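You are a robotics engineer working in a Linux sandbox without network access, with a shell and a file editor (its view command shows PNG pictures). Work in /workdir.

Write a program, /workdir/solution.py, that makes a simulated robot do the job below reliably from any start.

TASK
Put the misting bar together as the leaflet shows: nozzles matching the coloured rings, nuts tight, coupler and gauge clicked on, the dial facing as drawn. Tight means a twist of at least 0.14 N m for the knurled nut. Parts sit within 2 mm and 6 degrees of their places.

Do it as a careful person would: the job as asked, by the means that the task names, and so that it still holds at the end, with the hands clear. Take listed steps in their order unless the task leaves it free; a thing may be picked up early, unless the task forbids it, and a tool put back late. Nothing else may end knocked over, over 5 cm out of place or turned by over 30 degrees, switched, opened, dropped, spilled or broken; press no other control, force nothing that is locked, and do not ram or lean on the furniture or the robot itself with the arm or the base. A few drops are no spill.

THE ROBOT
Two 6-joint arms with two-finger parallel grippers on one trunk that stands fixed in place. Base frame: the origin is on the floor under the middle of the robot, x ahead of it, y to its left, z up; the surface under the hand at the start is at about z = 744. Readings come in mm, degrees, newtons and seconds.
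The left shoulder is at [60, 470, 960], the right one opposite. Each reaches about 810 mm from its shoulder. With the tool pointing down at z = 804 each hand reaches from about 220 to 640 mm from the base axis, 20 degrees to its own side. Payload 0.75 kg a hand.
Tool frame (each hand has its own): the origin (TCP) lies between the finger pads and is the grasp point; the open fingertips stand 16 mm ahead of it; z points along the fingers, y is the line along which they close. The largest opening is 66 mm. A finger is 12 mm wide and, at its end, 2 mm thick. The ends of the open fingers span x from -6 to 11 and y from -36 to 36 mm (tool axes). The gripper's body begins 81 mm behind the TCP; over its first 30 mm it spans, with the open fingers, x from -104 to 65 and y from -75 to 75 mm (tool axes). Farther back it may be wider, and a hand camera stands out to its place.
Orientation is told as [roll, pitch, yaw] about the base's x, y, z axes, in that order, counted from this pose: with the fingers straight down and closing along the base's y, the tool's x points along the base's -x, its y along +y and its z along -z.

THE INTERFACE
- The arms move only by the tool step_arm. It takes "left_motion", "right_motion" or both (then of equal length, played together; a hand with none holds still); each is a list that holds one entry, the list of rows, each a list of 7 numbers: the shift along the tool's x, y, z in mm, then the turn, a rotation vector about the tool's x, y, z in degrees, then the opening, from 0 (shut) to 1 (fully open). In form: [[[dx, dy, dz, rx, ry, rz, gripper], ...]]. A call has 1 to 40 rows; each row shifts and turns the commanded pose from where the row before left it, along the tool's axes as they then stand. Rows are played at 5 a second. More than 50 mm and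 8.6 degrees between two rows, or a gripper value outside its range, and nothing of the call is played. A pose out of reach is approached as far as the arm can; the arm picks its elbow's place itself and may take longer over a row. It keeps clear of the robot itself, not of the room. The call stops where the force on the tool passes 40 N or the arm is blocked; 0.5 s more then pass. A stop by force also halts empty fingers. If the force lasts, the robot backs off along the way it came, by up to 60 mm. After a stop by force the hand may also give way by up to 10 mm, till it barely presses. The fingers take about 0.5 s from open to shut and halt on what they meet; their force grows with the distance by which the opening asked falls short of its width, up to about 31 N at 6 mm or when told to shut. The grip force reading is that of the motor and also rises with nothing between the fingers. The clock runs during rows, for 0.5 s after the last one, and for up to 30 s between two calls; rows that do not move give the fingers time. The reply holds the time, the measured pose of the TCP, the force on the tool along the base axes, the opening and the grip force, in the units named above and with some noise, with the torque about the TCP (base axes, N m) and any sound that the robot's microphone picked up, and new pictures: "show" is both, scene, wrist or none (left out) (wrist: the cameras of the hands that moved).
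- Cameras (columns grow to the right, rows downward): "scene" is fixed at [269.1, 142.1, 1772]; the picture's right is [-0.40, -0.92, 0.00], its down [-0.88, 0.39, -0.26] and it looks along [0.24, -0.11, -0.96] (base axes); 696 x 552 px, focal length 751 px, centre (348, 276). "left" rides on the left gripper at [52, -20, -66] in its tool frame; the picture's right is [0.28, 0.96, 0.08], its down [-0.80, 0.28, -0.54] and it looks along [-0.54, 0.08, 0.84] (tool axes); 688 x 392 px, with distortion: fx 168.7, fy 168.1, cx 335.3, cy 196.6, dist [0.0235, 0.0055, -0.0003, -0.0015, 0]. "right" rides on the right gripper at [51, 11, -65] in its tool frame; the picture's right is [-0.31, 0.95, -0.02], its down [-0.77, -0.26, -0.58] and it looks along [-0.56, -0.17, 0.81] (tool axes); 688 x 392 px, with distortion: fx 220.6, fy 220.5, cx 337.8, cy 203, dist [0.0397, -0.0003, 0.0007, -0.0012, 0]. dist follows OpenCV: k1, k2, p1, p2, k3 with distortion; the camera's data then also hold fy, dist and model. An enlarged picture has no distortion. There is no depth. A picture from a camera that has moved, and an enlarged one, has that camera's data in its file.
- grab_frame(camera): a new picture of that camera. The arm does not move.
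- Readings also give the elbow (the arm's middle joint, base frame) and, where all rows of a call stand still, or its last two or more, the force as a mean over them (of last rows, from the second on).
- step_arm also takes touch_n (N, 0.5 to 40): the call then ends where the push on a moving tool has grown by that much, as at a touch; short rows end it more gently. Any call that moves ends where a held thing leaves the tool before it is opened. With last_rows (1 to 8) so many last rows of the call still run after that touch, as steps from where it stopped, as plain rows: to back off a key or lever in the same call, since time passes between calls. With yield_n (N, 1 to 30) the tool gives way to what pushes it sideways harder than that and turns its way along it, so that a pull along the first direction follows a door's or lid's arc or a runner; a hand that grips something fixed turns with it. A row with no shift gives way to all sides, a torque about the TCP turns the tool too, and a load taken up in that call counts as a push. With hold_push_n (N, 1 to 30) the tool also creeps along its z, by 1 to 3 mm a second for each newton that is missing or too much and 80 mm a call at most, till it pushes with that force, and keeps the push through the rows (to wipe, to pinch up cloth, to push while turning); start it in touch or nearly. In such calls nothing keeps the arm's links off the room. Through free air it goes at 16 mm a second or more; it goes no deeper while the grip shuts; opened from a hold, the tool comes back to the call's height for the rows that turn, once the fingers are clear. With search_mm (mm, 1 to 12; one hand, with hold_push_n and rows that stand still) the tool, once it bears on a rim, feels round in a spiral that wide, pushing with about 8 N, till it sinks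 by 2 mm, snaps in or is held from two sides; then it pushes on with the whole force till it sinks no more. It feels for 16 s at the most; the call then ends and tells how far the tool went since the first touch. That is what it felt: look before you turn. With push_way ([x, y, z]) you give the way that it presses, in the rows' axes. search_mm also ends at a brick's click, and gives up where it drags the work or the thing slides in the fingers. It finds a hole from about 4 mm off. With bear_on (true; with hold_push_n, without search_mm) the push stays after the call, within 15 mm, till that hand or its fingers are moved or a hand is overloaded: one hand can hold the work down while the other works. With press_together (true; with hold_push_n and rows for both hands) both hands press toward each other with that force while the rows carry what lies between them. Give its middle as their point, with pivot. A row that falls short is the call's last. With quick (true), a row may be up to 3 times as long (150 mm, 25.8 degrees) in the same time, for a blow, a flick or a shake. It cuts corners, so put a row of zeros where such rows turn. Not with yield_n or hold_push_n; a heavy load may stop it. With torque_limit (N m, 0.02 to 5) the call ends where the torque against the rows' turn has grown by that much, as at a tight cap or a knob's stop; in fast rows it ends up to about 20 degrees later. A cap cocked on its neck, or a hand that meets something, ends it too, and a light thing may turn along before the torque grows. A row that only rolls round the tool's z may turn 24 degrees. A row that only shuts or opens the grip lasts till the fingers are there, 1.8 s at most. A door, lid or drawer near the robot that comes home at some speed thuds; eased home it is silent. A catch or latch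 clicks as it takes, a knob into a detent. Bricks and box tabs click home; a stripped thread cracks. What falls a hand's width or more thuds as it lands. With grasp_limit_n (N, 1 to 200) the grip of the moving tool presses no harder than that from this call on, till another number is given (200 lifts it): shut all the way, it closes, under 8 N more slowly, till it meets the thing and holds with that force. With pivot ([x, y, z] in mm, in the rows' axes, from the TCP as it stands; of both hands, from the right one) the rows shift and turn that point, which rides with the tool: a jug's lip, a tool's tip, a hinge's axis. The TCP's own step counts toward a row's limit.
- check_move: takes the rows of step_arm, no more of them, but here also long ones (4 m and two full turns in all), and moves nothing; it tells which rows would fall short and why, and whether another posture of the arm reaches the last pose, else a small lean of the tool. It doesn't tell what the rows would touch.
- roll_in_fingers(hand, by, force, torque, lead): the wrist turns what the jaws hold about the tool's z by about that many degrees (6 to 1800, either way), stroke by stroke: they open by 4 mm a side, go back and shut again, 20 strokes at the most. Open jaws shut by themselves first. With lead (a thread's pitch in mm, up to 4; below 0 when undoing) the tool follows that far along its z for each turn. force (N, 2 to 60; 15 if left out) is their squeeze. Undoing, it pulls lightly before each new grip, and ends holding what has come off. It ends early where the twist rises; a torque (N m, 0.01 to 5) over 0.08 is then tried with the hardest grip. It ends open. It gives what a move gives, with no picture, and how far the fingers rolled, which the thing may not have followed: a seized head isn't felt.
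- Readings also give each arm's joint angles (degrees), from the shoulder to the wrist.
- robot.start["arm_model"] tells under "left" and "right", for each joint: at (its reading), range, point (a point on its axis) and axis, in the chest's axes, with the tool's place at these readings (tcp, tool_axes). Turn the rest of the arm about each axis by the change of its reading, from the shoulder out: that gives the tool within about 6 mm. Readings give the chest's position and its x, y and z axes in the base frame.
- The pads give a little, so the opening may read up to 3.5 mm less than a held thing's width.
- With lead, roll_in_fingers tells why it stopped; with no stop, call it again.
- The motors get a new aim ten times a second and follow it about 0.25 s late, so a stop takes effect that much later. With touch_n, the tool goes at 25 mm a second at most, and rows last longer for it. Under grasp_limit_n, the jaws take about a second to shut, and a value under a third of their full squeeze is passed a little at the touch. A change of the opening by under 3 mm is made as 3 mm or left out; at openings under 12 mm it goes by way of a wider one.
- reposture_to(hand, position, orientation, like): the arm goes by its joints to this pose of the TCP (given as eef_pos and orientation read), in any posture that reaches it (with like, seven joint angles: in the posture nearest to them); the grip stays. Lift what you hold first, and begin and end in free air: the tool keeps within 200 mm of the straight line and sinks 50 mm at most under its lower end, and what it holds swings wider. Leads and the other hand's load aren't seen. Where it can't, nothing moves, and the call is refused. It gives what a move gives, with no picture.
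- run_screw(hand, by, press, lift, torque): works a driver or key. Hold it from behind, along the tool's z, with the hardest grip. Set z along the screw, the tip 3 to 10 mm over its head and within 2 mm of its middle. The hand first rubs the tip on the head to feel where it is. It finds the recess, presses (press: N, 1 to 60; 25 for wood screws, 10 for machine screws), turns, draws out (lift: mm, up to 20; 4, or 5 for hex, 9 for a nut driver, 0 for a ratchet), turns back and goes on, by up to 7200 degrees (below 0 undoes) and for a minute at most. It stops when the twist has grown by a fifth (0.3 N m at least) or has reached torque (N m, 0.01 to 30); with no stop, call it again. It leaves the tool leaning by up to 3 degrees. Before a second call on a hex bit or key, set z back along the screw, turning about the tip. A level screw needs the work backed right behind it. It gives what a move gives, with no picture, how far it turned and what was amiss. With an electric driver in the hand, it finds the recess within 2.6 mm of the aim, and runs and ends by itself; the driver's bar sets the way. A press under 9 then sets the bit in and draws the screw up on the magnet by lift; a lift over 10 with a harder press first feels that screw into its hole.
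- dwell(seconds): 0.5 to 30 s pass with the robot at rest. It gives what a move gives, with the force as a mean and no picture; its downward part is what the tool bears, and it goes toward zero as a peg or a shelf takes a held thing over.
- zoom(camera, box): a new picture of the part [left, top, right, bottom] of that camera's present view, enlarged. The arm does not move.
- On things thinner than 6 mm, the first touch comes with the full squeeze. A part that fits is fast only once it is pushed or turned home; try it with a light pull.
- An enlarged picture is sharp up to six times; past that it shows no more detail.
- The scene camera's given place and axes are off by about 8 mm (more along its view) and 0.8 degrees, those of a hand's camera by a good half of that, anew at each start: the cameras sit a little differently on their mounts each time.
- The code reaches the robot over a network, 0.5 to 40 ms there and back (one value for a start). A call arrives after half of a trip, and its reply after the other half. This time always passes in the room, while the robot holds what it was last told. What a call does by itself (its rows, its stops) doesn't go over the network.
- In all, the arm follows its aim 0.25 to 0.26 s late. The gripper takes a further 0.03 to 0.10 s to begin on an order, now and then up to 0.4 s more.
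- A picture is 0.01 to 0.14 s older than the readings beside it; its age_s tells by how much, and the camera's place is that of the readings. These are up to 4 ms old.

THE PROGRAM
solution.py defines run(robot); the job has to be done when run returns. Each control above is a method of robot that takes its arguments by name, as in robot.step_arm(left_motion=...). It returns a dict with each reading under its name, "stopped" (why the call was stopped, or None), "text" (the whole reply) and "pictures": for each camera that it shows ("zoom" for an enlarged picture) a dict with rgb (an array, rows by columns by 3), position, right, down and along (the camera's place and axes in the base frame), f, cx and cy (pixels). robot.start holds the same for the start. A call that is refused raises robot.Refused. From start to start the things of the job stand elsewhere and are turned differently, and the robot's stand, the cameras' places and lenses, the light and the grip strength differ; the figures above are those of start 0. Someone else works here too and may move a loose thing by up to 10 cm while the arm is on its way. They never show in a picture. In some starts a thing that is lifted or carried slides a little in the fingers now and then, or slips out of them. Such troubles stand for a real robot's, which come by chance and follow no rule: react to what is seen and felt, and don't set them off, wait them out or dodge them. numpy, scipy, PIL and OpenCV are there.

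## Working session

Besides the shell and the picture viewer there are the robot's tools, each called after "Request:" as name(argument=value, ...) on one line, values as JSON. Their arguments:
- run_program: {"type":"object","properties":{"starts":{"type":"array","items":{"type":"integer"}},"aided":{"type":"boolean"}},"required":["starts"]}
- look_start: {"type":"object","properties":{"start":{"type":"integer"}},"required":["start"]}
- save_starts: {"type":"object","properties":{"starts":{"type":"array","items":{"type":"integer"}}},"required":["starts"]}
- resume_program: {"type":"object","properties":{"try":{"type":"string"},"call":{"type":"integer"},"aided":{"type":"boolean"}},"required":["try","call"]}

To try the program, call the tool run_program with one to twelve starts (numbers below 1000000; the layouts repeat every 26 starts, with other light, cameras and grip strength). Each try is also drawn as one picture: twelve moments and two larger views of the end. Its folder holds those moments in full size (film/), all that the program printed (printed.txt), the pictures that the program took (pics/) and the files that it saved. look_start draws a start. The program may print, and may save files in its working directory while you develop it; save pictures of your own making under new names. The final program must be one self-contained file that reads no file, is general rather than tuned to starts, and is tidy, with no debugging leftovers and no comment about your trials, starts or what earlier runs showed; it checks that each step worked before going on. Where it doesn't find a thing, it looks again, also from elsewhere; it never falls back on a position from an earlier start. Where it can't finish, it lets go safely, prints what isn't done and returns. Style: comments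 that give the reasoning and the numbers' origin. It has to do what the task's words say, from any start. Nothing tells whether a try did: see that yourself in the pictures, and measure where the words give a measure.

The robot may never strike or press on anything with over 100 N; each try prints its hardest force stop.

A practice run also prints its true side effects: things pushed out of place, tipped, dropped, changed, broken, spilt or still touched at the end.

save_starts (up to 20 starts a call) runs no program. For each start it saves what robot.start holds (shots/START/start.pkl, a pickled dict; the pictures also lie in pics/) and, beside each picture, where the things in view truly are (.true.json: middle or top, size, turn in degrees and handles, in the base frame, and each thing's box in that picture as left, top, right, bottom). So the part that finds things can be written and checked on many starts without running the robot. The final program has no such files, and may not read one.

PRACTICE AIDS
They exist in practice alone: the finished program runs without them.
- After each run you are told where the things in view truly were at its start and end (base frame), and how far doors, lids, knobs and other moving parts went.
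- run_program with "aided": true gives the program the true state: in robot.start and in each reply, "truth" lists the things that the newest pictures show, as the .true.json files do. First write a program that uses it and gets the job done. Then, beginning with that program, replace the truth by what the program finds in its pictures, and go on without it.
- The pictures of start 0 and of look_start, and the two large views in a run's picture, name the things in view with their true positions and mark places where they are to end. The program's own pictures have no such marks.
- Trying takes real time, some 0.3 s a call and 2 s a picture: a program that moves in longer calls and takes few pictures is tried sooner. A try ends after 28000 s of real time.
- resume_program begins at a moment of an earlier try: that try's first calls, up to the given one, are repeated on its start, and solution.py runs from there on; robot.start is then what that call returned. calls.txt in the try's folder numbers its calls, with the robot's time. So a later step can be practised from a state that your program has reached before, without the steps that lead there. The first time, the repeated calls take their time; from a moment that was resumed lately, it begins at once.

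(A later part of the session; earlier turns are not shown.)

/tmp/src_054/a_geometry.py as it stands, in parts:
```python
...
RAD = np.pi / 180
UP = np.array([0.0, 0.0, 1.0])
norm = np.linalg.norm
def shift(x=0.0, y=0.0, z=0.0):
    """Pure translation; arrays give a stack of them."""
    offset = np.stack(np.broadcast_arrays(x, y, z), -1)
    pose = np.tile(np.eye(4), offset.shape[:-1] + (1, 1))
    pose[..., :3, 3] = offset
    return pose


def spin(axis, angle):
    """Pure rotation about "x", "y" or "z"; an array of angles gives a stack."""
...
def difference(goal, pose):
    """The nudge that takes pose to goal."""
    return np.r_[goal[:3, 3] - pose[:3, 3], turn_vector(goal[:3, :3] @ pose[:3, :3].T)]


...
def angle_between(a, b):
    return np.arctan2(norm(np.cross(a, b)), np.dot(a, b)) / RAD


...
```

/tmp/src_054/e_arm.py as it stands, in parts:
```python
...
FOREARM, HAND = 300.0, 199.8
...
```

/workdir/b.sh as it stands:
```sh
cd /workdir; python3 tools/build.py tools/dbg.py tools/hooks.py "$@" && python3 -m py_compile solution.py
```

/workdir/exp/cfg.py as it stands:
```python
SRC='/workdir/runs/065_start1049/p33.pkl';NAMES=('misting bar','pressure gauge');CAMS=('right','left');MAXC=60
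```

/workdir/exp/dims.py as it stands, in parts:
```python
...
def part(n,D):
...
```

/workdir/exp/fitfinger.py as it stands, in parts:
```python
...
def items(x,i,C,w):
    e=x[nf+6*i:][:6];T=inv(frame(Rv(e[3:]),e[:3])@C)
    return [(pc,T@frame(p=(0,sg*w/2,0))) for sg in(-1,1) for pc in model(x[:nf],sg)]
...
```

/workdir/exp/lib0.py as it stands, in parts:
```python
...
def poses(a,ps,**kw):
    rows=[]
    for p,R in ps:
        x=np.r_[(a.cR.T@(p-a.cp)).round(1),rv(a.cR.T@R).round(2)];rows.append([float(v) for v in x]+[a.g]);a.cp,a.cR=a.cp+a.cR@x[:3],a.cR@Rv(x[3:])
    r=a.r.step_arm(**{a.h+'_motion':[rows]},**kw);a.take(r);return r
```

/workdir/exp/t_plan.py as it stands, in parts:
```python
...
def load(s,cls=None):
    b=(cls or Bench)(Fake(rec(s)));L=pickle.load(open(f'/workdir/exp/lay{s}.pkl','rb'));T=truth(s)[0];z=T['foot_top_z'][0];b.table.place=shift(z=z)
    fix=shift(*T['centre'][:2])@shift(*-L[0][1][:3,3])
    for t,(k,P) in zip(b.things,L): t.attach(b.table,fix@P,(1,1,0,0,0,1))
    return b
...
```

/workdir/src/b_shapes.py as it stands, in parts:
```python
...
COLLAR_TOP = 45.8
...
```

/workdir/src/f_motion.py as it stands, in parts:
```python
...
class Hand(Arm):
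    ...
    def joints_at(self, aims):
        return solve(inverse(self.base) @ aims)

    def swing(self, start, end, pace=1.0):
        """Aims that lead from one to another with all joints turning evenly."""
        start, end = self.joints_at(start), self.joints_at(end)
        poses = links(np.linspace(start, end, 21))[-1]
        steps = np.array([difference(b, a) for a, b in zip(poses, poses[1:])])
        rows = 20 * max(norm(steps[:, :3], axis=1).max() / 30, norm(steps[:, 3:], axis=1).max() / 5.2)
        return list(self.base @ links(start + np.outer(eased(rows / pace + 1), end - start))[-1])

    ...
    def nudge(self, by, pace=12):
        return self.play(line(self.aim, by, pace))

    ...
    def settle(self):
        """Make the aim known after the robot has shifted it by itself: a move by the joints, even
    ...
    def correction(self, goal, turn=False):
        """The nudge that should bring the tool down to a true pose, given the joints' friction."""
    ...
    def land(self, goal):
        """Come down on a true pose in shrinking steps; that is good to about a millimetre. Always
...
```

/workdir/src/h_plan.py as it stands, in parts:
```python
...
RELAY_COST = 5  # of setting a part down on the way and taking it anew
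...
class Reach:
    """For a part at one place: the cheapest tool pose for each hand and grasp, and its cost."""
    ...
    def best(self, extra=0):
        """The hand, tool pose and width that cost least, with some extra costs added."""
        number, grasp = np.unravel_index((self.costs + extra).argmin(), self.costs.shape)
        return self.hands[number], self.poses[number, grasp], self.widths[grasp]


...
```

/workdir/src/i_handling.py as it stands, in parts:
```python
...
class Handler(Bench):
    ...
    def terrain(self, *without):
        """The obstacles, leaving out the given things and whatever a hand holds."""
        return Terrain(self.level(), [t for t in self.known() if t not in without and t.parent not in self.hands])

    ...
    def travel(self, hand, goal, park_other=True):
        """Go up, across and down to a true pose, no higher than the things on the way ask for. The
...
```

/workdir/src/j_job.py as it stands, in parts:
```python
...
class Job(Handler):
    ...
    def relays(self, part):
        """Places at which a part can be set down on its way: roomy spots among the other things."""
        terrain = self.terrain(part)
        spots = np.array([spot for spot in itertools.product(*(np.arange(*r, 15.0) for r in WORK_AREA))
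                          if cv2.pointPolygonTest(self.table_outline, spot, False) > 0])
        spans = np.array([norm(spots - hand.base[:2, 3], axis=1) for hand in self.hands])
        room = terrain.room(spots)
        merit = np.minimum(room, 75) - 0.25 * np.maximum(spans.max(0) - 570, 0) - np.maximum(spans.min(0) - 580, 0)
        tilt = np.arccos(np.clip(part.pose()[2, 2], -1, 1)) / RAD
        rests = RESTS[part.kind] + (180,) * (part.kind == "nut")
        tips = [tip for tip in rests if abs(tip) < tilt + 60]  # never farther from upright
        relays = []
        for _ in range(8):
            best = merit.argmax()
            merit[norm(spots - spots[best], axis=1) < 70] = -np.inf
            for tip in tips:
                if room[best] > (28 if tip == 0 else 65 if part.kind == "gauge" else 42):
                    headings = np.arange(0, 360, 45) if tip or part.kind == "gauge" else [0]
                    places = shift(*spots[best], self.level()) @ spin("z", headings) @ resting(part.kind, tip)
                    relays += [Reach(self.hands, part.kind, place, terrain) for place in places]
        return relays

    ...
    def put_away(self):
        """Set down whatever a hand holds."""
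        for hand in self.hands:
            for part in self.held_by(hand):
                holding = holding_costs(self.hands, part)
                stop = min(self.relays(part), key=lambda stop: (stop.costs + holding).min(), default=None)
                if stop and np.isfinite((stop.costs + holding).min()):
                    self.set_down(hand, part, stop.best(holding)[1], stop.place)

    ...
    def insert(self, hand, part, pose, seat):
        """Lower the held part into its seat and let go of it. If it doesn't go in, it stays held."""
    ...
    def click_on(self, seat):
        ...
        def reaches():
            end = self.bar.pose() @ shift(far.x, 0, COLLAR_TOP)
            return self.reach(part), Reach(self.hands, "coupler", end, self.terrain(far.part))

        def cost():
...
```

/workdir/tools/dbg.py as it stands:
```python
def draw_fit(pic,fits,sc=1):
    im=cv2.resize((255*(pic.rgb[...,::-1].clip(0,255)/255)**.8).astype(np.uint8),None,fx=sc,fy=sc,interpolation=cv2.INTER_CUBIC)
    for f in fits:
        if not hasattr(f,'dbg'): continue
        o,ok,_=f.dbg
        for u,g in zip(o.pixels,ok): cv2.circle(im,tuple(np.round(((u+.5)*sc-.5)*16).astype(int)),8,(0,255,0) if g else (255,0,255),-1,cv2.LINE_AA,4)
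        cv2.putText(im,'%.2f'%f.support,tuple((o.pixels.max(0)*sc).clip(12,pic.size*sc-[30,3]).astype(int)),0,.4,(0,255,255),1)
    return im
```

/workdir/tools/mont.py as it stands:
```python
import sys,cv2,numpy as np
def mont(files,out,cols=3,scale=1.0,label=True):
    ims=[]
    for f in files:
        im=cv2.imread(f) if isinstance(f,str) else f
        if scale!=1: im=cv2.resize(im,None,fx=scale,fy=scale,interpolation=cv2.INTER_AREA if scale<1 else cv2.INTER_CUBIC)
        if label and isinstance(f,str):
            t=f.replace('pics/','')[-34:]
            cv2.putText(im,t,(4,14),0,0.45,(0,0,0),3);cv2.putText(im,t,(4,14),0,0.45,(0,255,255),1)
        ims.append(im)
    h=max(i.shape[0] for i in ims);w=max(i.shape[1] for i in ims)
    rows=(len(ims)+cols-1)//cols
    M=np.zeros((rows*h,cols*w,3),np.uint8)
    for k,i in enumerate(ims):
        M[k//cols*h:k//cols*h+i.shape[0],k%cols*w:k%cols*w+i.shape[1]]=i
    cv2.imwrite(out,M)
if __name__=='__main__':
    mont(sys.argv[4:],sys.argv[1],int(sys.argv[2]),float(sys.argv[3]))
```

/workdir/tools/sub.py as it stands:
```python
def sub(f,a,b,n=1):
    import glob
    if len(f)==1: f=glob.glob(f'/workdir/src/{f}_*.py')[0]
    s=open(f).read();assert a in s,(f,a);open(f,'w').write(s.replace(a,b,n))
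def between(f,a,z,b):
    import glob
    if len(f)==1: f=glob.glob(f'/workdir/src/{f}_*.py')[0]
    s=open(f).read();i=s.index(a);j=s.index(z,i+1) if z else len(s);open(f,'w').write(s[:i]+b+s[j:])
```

```bash
cd /workdir && ls runs/066_start1049/pics | grep right.png | tr '\n' ' '; rm -f v/a.png; P=runs/066_start1049/pics; L=($(ls $P/*right.png)); n=${#L[@]}; python3 tools/mont.py v/a.png 2 0.9 runs/065_start1049/d0580.jpg ${L[$((n-13))]} ${L[$((n-11))]} ${L[$((n-7))]}
```

```text
637_right.png 641_right.png 643_right.png 644_right.png 646_right.png 649_right.png 653_right.png 656_right.png 659_right.png 662_right.png 665_right.png 668_right.png 671_right.png 674_right.png 676_right.png 678_right.png 681_right.png 684_right.png 687_right.png 690_right.png 693_right.png 696_right.png 699_right.png 702_right.png 705_right.png 709_right.png 712_right.png 715_right.png 718_right.png 721_right.png 
```

View /workdir/v/a.png

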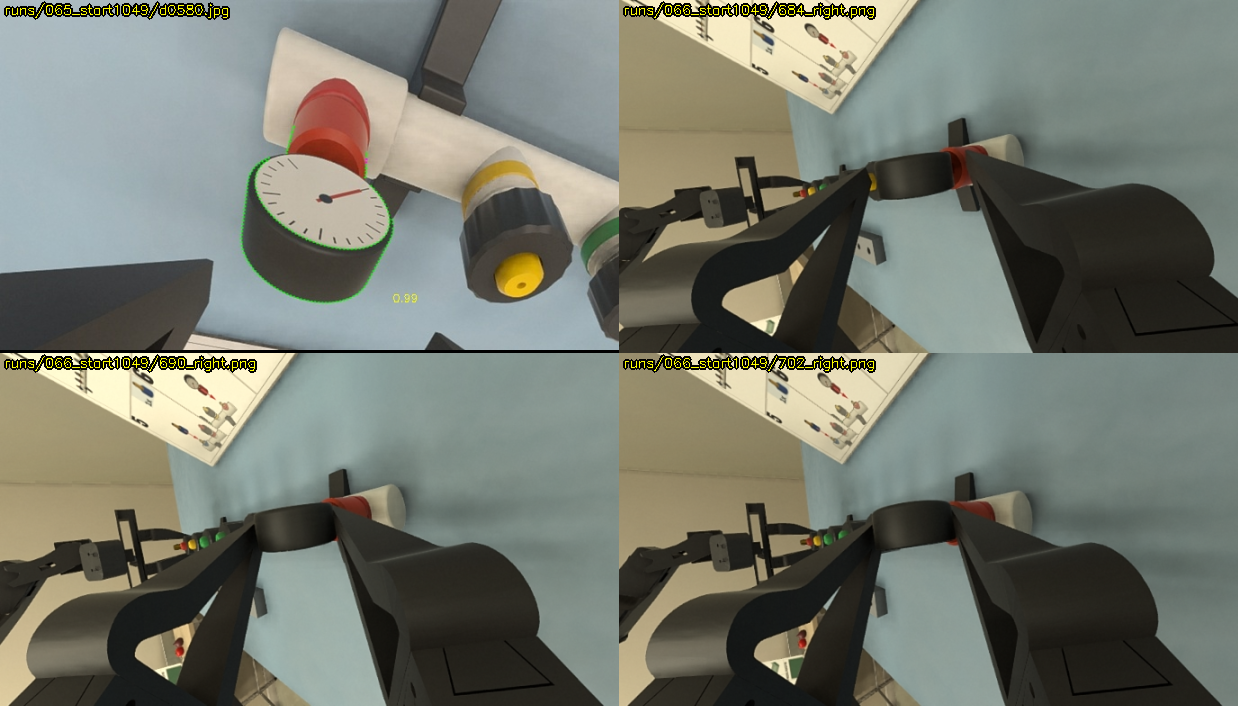

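```bash
cd /workdir && python3 - <<'E'
import sys;sys.path.insert(0,'tools')
from sub import *
sub('j','''            end = self.bar.pose() @ shift(far.x, 0, COLLAR_TOP)
            return self.reach(part), Reach(self.hands, "coupler", end, self.terrain(far.part))
''','''            pressing, end = self.reach(part), self.bar.pose() @ shift(far.x, 0, COLLAR_TOP)
            pressing.costs[np.abs(pressing.poses[..., 2, 1]) > 0.2] = np.inf  # in slanting jaws the gauge swivels
            return pressing, Reach(self.hands, "coupler", end, self.terrain(far.part))
''')
sub('j','''        tilt = np.arccos(np.clip(part.pose()[2, 2], -1, 1)) / RAD
''','''        tilt = max(angle_between(part.pose()[:3, 2], UP), 90 * (part.parent in self.hands))
''')
sub('j','''                stop = min(self.relays(part), key=lambda stop: (stop.costs + holding).min(), default=None)
                if stop and np.isfinite((stop.costs + holding).min()):
                    self.set_down''','''                stops = [stop for stop in self.relays(part) if np.isfinite((stop.costs + holding).min())]
                if stops:
                    stop = min(stops, key=lambda stop: (stop.costs + holding).min() - RELAY_COST * stop.place[2, 2])
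                    self.set_down''')
E
cat > exp/x19.py <<'E'
def run(robot):
    j=Job(robot);R=[];rng=np.random.default_rng(int(robot.start['left_eef_pos'][0]*10))
    for h in j.hands: h.settle()
    for rep in range(10):
        while True:
            place=shift(rng.uniform(480,570),rng.uniform(-170,170),744+64)
            reach=Reach(j.hands,'nut',place,j.terrain())
            if reach.costs.min()<5: break
        hand,pose,w=reach.best();hand.opening=30
        goal=shift(0,0,25)@pose
        for mode in MODES:
            j.travel(hand,shift(-150,0,50)@goal);j.travel(hand,shift(z=58)@goal);hand.land(shift(z=34)@goal);P=[]
            def rec():
                d=difference(hand.pose(),goal);P.append(np.r_[d,hand.joints_at(hand.aim)-hand.joints,hand.joints]);return d[:3]
            d=rec();drift=0
            for k in range(25):
                if d[2]<0.6: break
                out,across=spin('z',hand.joints[0])[:3,:2].T
                by=hand.correction(shift(z=max(d[2]-4.5,-1))@goal)[:3]*(0.7,0.7,1)
                if mode=='G': hand.nudge(by,0.7)
                else:
                    want=-(d@out)*{'H':.7,'I':.7,'J':0,'K':.4}[mode]-drift*(mode=='I')
                    arm=HAND*hand.reading[:3,2];swing=np.cross(across,arm)*RAD;angle=want/(swing@out)
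                    by=np.r_[by-out*(by@out)+swing*angle,across*angle];by[2]-=(swing*angle)[2]*0
                    hand.nudge(by,0.7)
                before=d@out;d=rec()
                if mode=='I': drift=0.5*drift+0.4*(d@out-before-want)
            R.append((mode,rep,np.array(P)))
    pickle.dump(R,open('R.pkl','wb'))
E
echo "MODES='GHIJK'" > exp/cfg.py; bash b.sh exp/cfg.py exp/x19.py
cat > exp/t_R.py <<'E'
import pickle,glob,sys,numpy as np,collections
np.set_printoptions(precision=2,suppress=True,linewidth=200)
S=collections.defaultdict(list)
for f in glob.glob(f'runs/{sys.argv[1]}_*/R.pkl'):
    for m,x,P in pickle.load(open(f,'rb')):
        w=np.radians(P[0,12]);rad=P[:,0]*np.cos(w)+P[:,1]*np.sin(w);tan=-P[:,0]*np.sin(w)+P[:,1]*np.cos(w);z=np.minimum.accumulate(P[:,2])
        S[m].append([np.interp(h,z[::-1],v[::-1]) for v in(rad,tan) for h in(30,20,14,9.5,6,2.5)]+[len(P),np.linalg.norm(P[-1,3:5]),P[-1,2]])
for m,v in S.items():
    v=np.array(v);r=np.hypot(v[:,2:6],v[:,8:12]);print(m,len(v),'rad',np.sqrt((v[:,:6]**2).mean(0)),'mean %.2f'%v[:,5].mean(),'tan %.2f'%v[:,11].std(),'>1.2: %.2f max %.1f'%((r>1.2).mean(),r.max()),v[:,12:].mean(0),'%.1f'%v[:,13].max())
E
```

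```text
(no output)
```

Request:
run_program(starts=[33,1091,1049,1078], aided=true)

```text
start 33: the program ran to its end; ended at 1329 s after 654 calls; force stops 0; side effects: none; picture: runs/067_start33/film.png
truly, at the start (base frame, mm): misting bar middle [490.0, 49.0, 765.0], turned -90.0 degrees; strainer middle [363.0, 49.0, 751.0], turned 156.0 degrees; red nozzle middle [694.0, -142.0, 742.0], turned 145.0 degrees; strainer middle [285.0, 26.0, 751.0], turned 95.0 degrees; yellow nozzle middle [322.0, -155.0, 742.0], turned -96.0 degrees; strainer middle [364.0, -17.0, 751.0], turned -72.0 degrees; green nozzle middle [333.0, -255.0, 742.0], turned -44.0 degrees; strainer middle [262.0, 200.0, 751.0], turned 10.0 degrees; green nozzle middle [400.0, -255.0, 742.0], turned -151.0 degrees; strainer middle [400.0, 362.0, 751.0], turned -102.0 degrees; yellow nozzle middle [412.0, -33.0, 742.0], turned 15.0 degrees; knurled nut middle [595.0, 145.0, 744.0], turned -18.0 degrees; knurled nut middle [494.0, -201.0, 744.0], turned 164.0 degrees; knurled nut middle [297.0, -47.0, 744.0], turned 103.0 degrees; knurled nut middle [299.0, 366.0, 744.0], turned -47.0 degrees; knurled nut middle [365.0, -71.0, 744.0], turned 66.0 degrees
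truly, at the end (base frame, mm): misting bar middle [490.0, 49.0, 765.0], turned -90.0 degrees; strainer middle [363.0, 49.0, 751.0], turned 156.0 degrees; red nozzle middle [694.0, -142.0, 742.0], turned 145.0 degrees; strainer middle [285.0, 26.0, 751.0], turned 95.0 degrees; yellow nozzle middle [322.0, -155.0, 742.0], turned -96.0 degrees; strainer middle [364.0, -17.0, 751.0], turned -72.0 degrees; green nozzle middle [333.0, -255.0, 742.0], turned -44.0 degrees; strainer middle [262.0, 200.0, 751.0], turned 10.0 degrees; green nozzle middle [400.0, -255.0, 742.0], turned -151.0 degrees; strainer middle [400.0, 362.0, 751.0], turned -102.0 degrees; yellow nozzle middle [412.0, -33.0, 742.0], turned 15.0 degrees; knurled nut middle [595.0, 145.0, 744.0], turned -18.0 degrees; knurled nut middle [494.0, -201.0, 744.0], turned 164.0 degrees; knurled nut middle [297.0, -47.0, 744.0], turned 103.0 degrees; knurled nut middle [299.0, 366.0, 744.0], turned -47.0 degrees; knurled nut middle [365.0, -71.0, 744.0], turned 66.0 degrees

start 1091: the program ran to its end; ended at 1321 s after 659 calls; force stops 0; side effects: none; picture: runs/067_start1091/film.png
truly, at the start (base frame, mm): misting bar middle [525.0, 39.0, 782.0], turned -95.0 degrees; strainer middle [477.0, 300.0, 768.0], turned -19.0 degrees; red nozzle middle [617.0, 26.0, 759.0], turned 134.0 degrees; strainer middle [446.0, 197.0, 768.0], turned -108.0 degrees; yellow nozzle middle [296.0, -191.0, 759.0], turned 97.0 degrees; strainer middle [389.0, -86.0, 768.0], turned -96.0 degrees; green nozzle middle [303.0, 232.0, 759.0], turned -59.0 degrees; strainer middle [599.0, 300.0, 768.0], turned -42.0 degrees; green nozzle middle [357.0, -406.0, 759.0], turned -43.0 degrees; strainer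 middle [410.0, -171.0, 768.0], turned 153.0 degrees; yellow nozzle middle [319.0, -250.0, 759.0], turned 140.0 degrees; knurled nut middle [405.0, 24.0, 760.0], turned 173.0 degrees; knurled nut middle [306.0, 310.0, 760.0], turned 139.0 degrees; knurled nut middle [356.0, -115.0, 760.0], turned 138.0 degrees; knurled nut middle [448.0, -243.0, 760.0], turned -73.0 degrees; knurled nut middle [426.0, -70.0, 760.0], turned 173.0 degrees
truly, at the end (base frame, mm): misting bar middle [525.0, 39.0, 782.0], turned -95.0 degrees; strainer middle [477.0, 300.0, 768.0], turned -19.0 degrees; red nozzle middle [617.0, 26.0, 759.0], turned 134.0 degrees; strainer middle [446.0, 197.0, 768.0], turned -108.0 degrees; yellow nozzle middle [296.0, -191.0, 759.0], turned 97.0 degrees; strainer middle [389.0, -86.0, 768.0], turned -96.0 degrees; green nozzle middle [303.0, 232.0, 759.0], turned -59.0 degrees; strainer middle [599.0, 300.0, 768.0], turned -42.0 degrees; green nozzle middle [357.0, -406.0, 759.0], turned -43.0 degrees; strainer middle [410.0, -171.0, 768.0], turned 153.0 degrees; knurled nut middle [405.0, 24.0, 760.0], turned 173.0 degrees; knurled nut middle [306.0, 310.0, 760.0], turned 139.0 degrees; knurled nut middle [356.0, -115.0, 760.0], turned 138.0 degrees; knurled nut middle [448.0, -243.0, 760.0], turned -73.0 degrees; knurled nut middle [426.0, -70.0, 760.0], turned 173.0 degrees; hose coupler middle [412.0, 349.0, 763.0], turned -148.0 degrees

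start 1049: the program ran to its end; ended at 1335 s after 660 calls; force stops 0; side effects: none; picture: runs/067_start1049/film.png
truly, at the start (base frame, mm): misting bar middle [543.0, 248.0, 770.0], turned -94.0 degrees; strainer middle [368.0, 403.0, 757.0], turned -1.0 degrees; red nozzle middle [405.0, 198.0, 748.0], turned 145.0 degrees; strainer middle [393.0, 245.0, 757.0], turned -38.0 degrees; yellow nozzle middle [322.0, 231.0, 748.0], turned 8.0 degrees; strainer middle [624.0, 320.0, 757.0], turned 140.0 degrees; green nozzle middle [645.0, 60.0, 748.0], turned 99.0 degrees; strainer middle [636.0, 251.0, 757.0], turned 95.0 degrees; green nozzle middle [447.0, 183.0, 748.0], turned -19.0 degrees; strainer middle [467.0, 326.0, 757.0], turned -84.0 degrees; yellow nozzle middle [350.0, 356.0, 748.0], turned 152.0 degrees; knurled nut middle [419.0, 3.0, 749.0], turned -93.0 degrees; knurled nut middle [404.0, -93.0, 749.0], turned -2.0 degrees; knurled nut middle [503.0, -97.0, 749.0], turned 4.0 degrees; knurled nut middle [368.0, 68.0, 749.0], turned -72.0 degrees; knurled nut middle [271.0, 3.0, 749.0], turned 149.0 degrees
truly, at the end (base frame, mm): misting bar middle [543.0, 248.0, 770.0], turned -94.0 degrees; strainer middle [368.0, 403.0, 757.0], turned -1.0 degrees; red nozzle middle [405.0, 198.0, 748.0], turned 145.0 degrees; strainer middle [393.0, 245.0, 757.0], turned -38.0 degrees; yellow nozzle middle [322.0, 231.0, 748.0], turned 8.0 degrees; strainer middle [624.0, 320.0, 757.0], turned 140.0 degrees; green nozzle middle [645.0, 60.0, 748.0], turned 99.0 degrees; strainer middle [636.0, 251.0, 757.0], turned 95.0 degrees; green nozzle middle [447.0, 183.0, 748.0], turned -19.0 degrees; strainer middle [467.0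, 326.0, 757.0], turned -84.0 degrees; yellow nozzle middle [350.0, 356.0, 748.0], turned 152.0 degrees; knurled nut middle [419.0, 3.0, 749.0], turned -93.0 degrees; knurled nut middle [404.0, -93.0, 749.0], turned -2.0 degrees; knurled nut middle [503.0, -97.0, 749.0], turned 4.0 degrees; knurled nut middle [368.0, 68.0, 749.0], turned -72.0 degrees; knurled nut middle [271.0, 3.0, 749.0], turned 149.0 degrees

start 1078: the program ran to its end; ended at 1310 s after 650 calls; force stops 0; side effects: none; picture: runs/067_start1078/film.png
truly, at the start (base frame, mm): misting bar middle [544.0, 101.0, 762.0], turned -83.0 degrees; strainer middle [467.0, 43.0, 749.0], turned 28.0 degrees; red nozzle middle [401.0, 21.0, 740.0], turned 4.0 degrees; strainer middle [537.0, 340.0, 749.0], turned -93.0 degrees; yellow nozzle middle [367.0, 170.0, 740.0], turned -85.0 degrees; strainer middle [531.0, 442.0, 749.0], turned 111.0 degrees; green nozzle middle [592.0, -217.0, 740.0], turned 140.0 degrees; strainer middle [451.0, -15.0, 749.0], turned 159.0 degrees; green nozzle middle [531.0, -200.0, 740.0], turned -164.0 degrees; strainer middle [369.0, 124.0, 749.0], turned 149.0 degrees; yellow nozzle middle [483.0, -301.0, 740.0], turned 89.0 degrees; knurled nut middle [335.0, -343.0, 741.0], turned -72.0 degrees; knurled nut middle [356.0, -11.0, 741.0], turned -120.0 degrees; knurled nut middle [681.0, -203.0, 741.0], turned 72.0 degrees; knurled nut middle [703.0, -144.0, 741.0], turned 94.0 degrees; knurled nut middle [306.0, -193.0, 741.0], turned -9.0 degrees
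truly, at the end (base frame, mm): misting bar middle [544.0, 101.0, 762.0], turned -83.0 degrees; strainer middle [467.0, 43.0, 749.0], turned 28.0 degrees; red nozzle middle [401.0, 21.0, 740.0], turned 4.0 degrees; strainer middle [537.0, 340.0, 749.0], turned -93.0 degrees; yellow nozzle middle [367.0, 170.0, 740.0], turned -85.0 degrees; strainer middle [531.0, 442.0, 749.0], turned 111.0 degrees; green nozzle middle [592.0, -217.0, 740.0], turned 140.0 degrees; strainer middle [451.0, -15.0, 749.0], turned 159.0 degrees; green nozzle middle [531.0, -200.0, 740.0], turned -164.0 degrees; strainer middle [369.0, 124.0, 749.0], turned 149.0 degrees; knurled nut middle [335.0, -343.0, 741.0], turned -72.0 degrees; knurled nut middle [356.0, -11.0, 741.0], turned -120.0 degrees; knurled nut middle [681.0, -203.0, 741.0], turned 72.0 degrees; knurled nut middle [703.0, -144.0, 741.0], turned 94.0 degrees; knurled nut middle [306.0, -193.0, 741.0], turned -9.0 degrees; hose coupler middle [334.0, 88.0, 743.0], turned -62.0 degrees
```

```bash
cd /workdir && python3 exp/t_R.py $(ls runs | tail -1 | cut -c1-3)
```

```text
G 40 rad [0.52 0.53 0.36 0.44 0.41 0.32] mean -0.05 tan 0.31 >1.2: 0.00 max 1.2 [ 9.15  0.22 -1.18] 0.7
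H 40 rad [0.46 0.39 0.37 0.45 0.52 0.52] mean -0.05 tan 0.32 >1.2: 0.02 max 1.5 [ 9.    0.28 -0.98] 0.5
I 40 rad [0.51 0.57 0.68 0.59 0.87 0.61] mean 0.13 tan 0.42 >1.2: 0.10 max 3.1 [ 9.    0.26 -1.36] 1.1
J 40 rad [0.67 0.7  0.78 0.79 0.67 0.68] mean -0.45 tan 0.35 >1.2: 0.14 max 2.0 [ 9.15  0.19 -1.04] 0.5
K 40 rad [0.51 0.41 0.34 0.27 0.41 0.44] mean -0.19 tan 0.32 >1.2: 0.01 max 1.3 [ 9.03  0.23 -0.89] 0.5
```

```bash
cd /workdir && wc -l src/*.py && cat b.sh && cat tools/build.py
```

```text
    93 src/a_geometry.py
   119 src/b_shapes.py
    91 src/c_belief.py
   286 src/d_vision.py
   116 src/e_arm.py
   197 src/f_motion.py
   253 src/g_bench.py
   202 src/h_plan.py
   206 src/i_handling.py
   441 src/j_job.py
  2004 total
cd /workdir; python3 tools/build.py tools/dbg.py tools/hooks.py "$@" && python3 -m py_compile solution.py
"""python3 tools/build.py [--final] [--skip=xyz] [extra.py ...] : src/*.py (+extras) -> solution.py ; lines ending in '# DBG' are dropped by --final"""
import glob,sys
def text(extra=(),skip='',final=False):
    fs=[f for f in sorted(glob.glob('/workdir/src/*.py')) if f.split('/')[-1][0] not in skip]+list(extra)
    t='\n\n\n'.join(open(f).read().strip('\n') for f in fs)+'\n'
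    return ''.join(l for l in t.splitlines(True) if not(final and l.rstrip().endswith('# DBG')))
def load(g,skip=''):
    for f in sorted(glob.glob('/workdir/src/*.py')):
        if f.split('/')[-1][0] not in skip: exec(compile(open(f).read(),f,'exec'),g)
if __name__=='__main__':
    a=sys.argv[1:];skip=''.join(x[7:] for x in a if x.startswith('--skip='))
    open('/workdir/solution.py','w').write(text([x for x in a if x[:2]!='--'],skip,'--final' in a))
```

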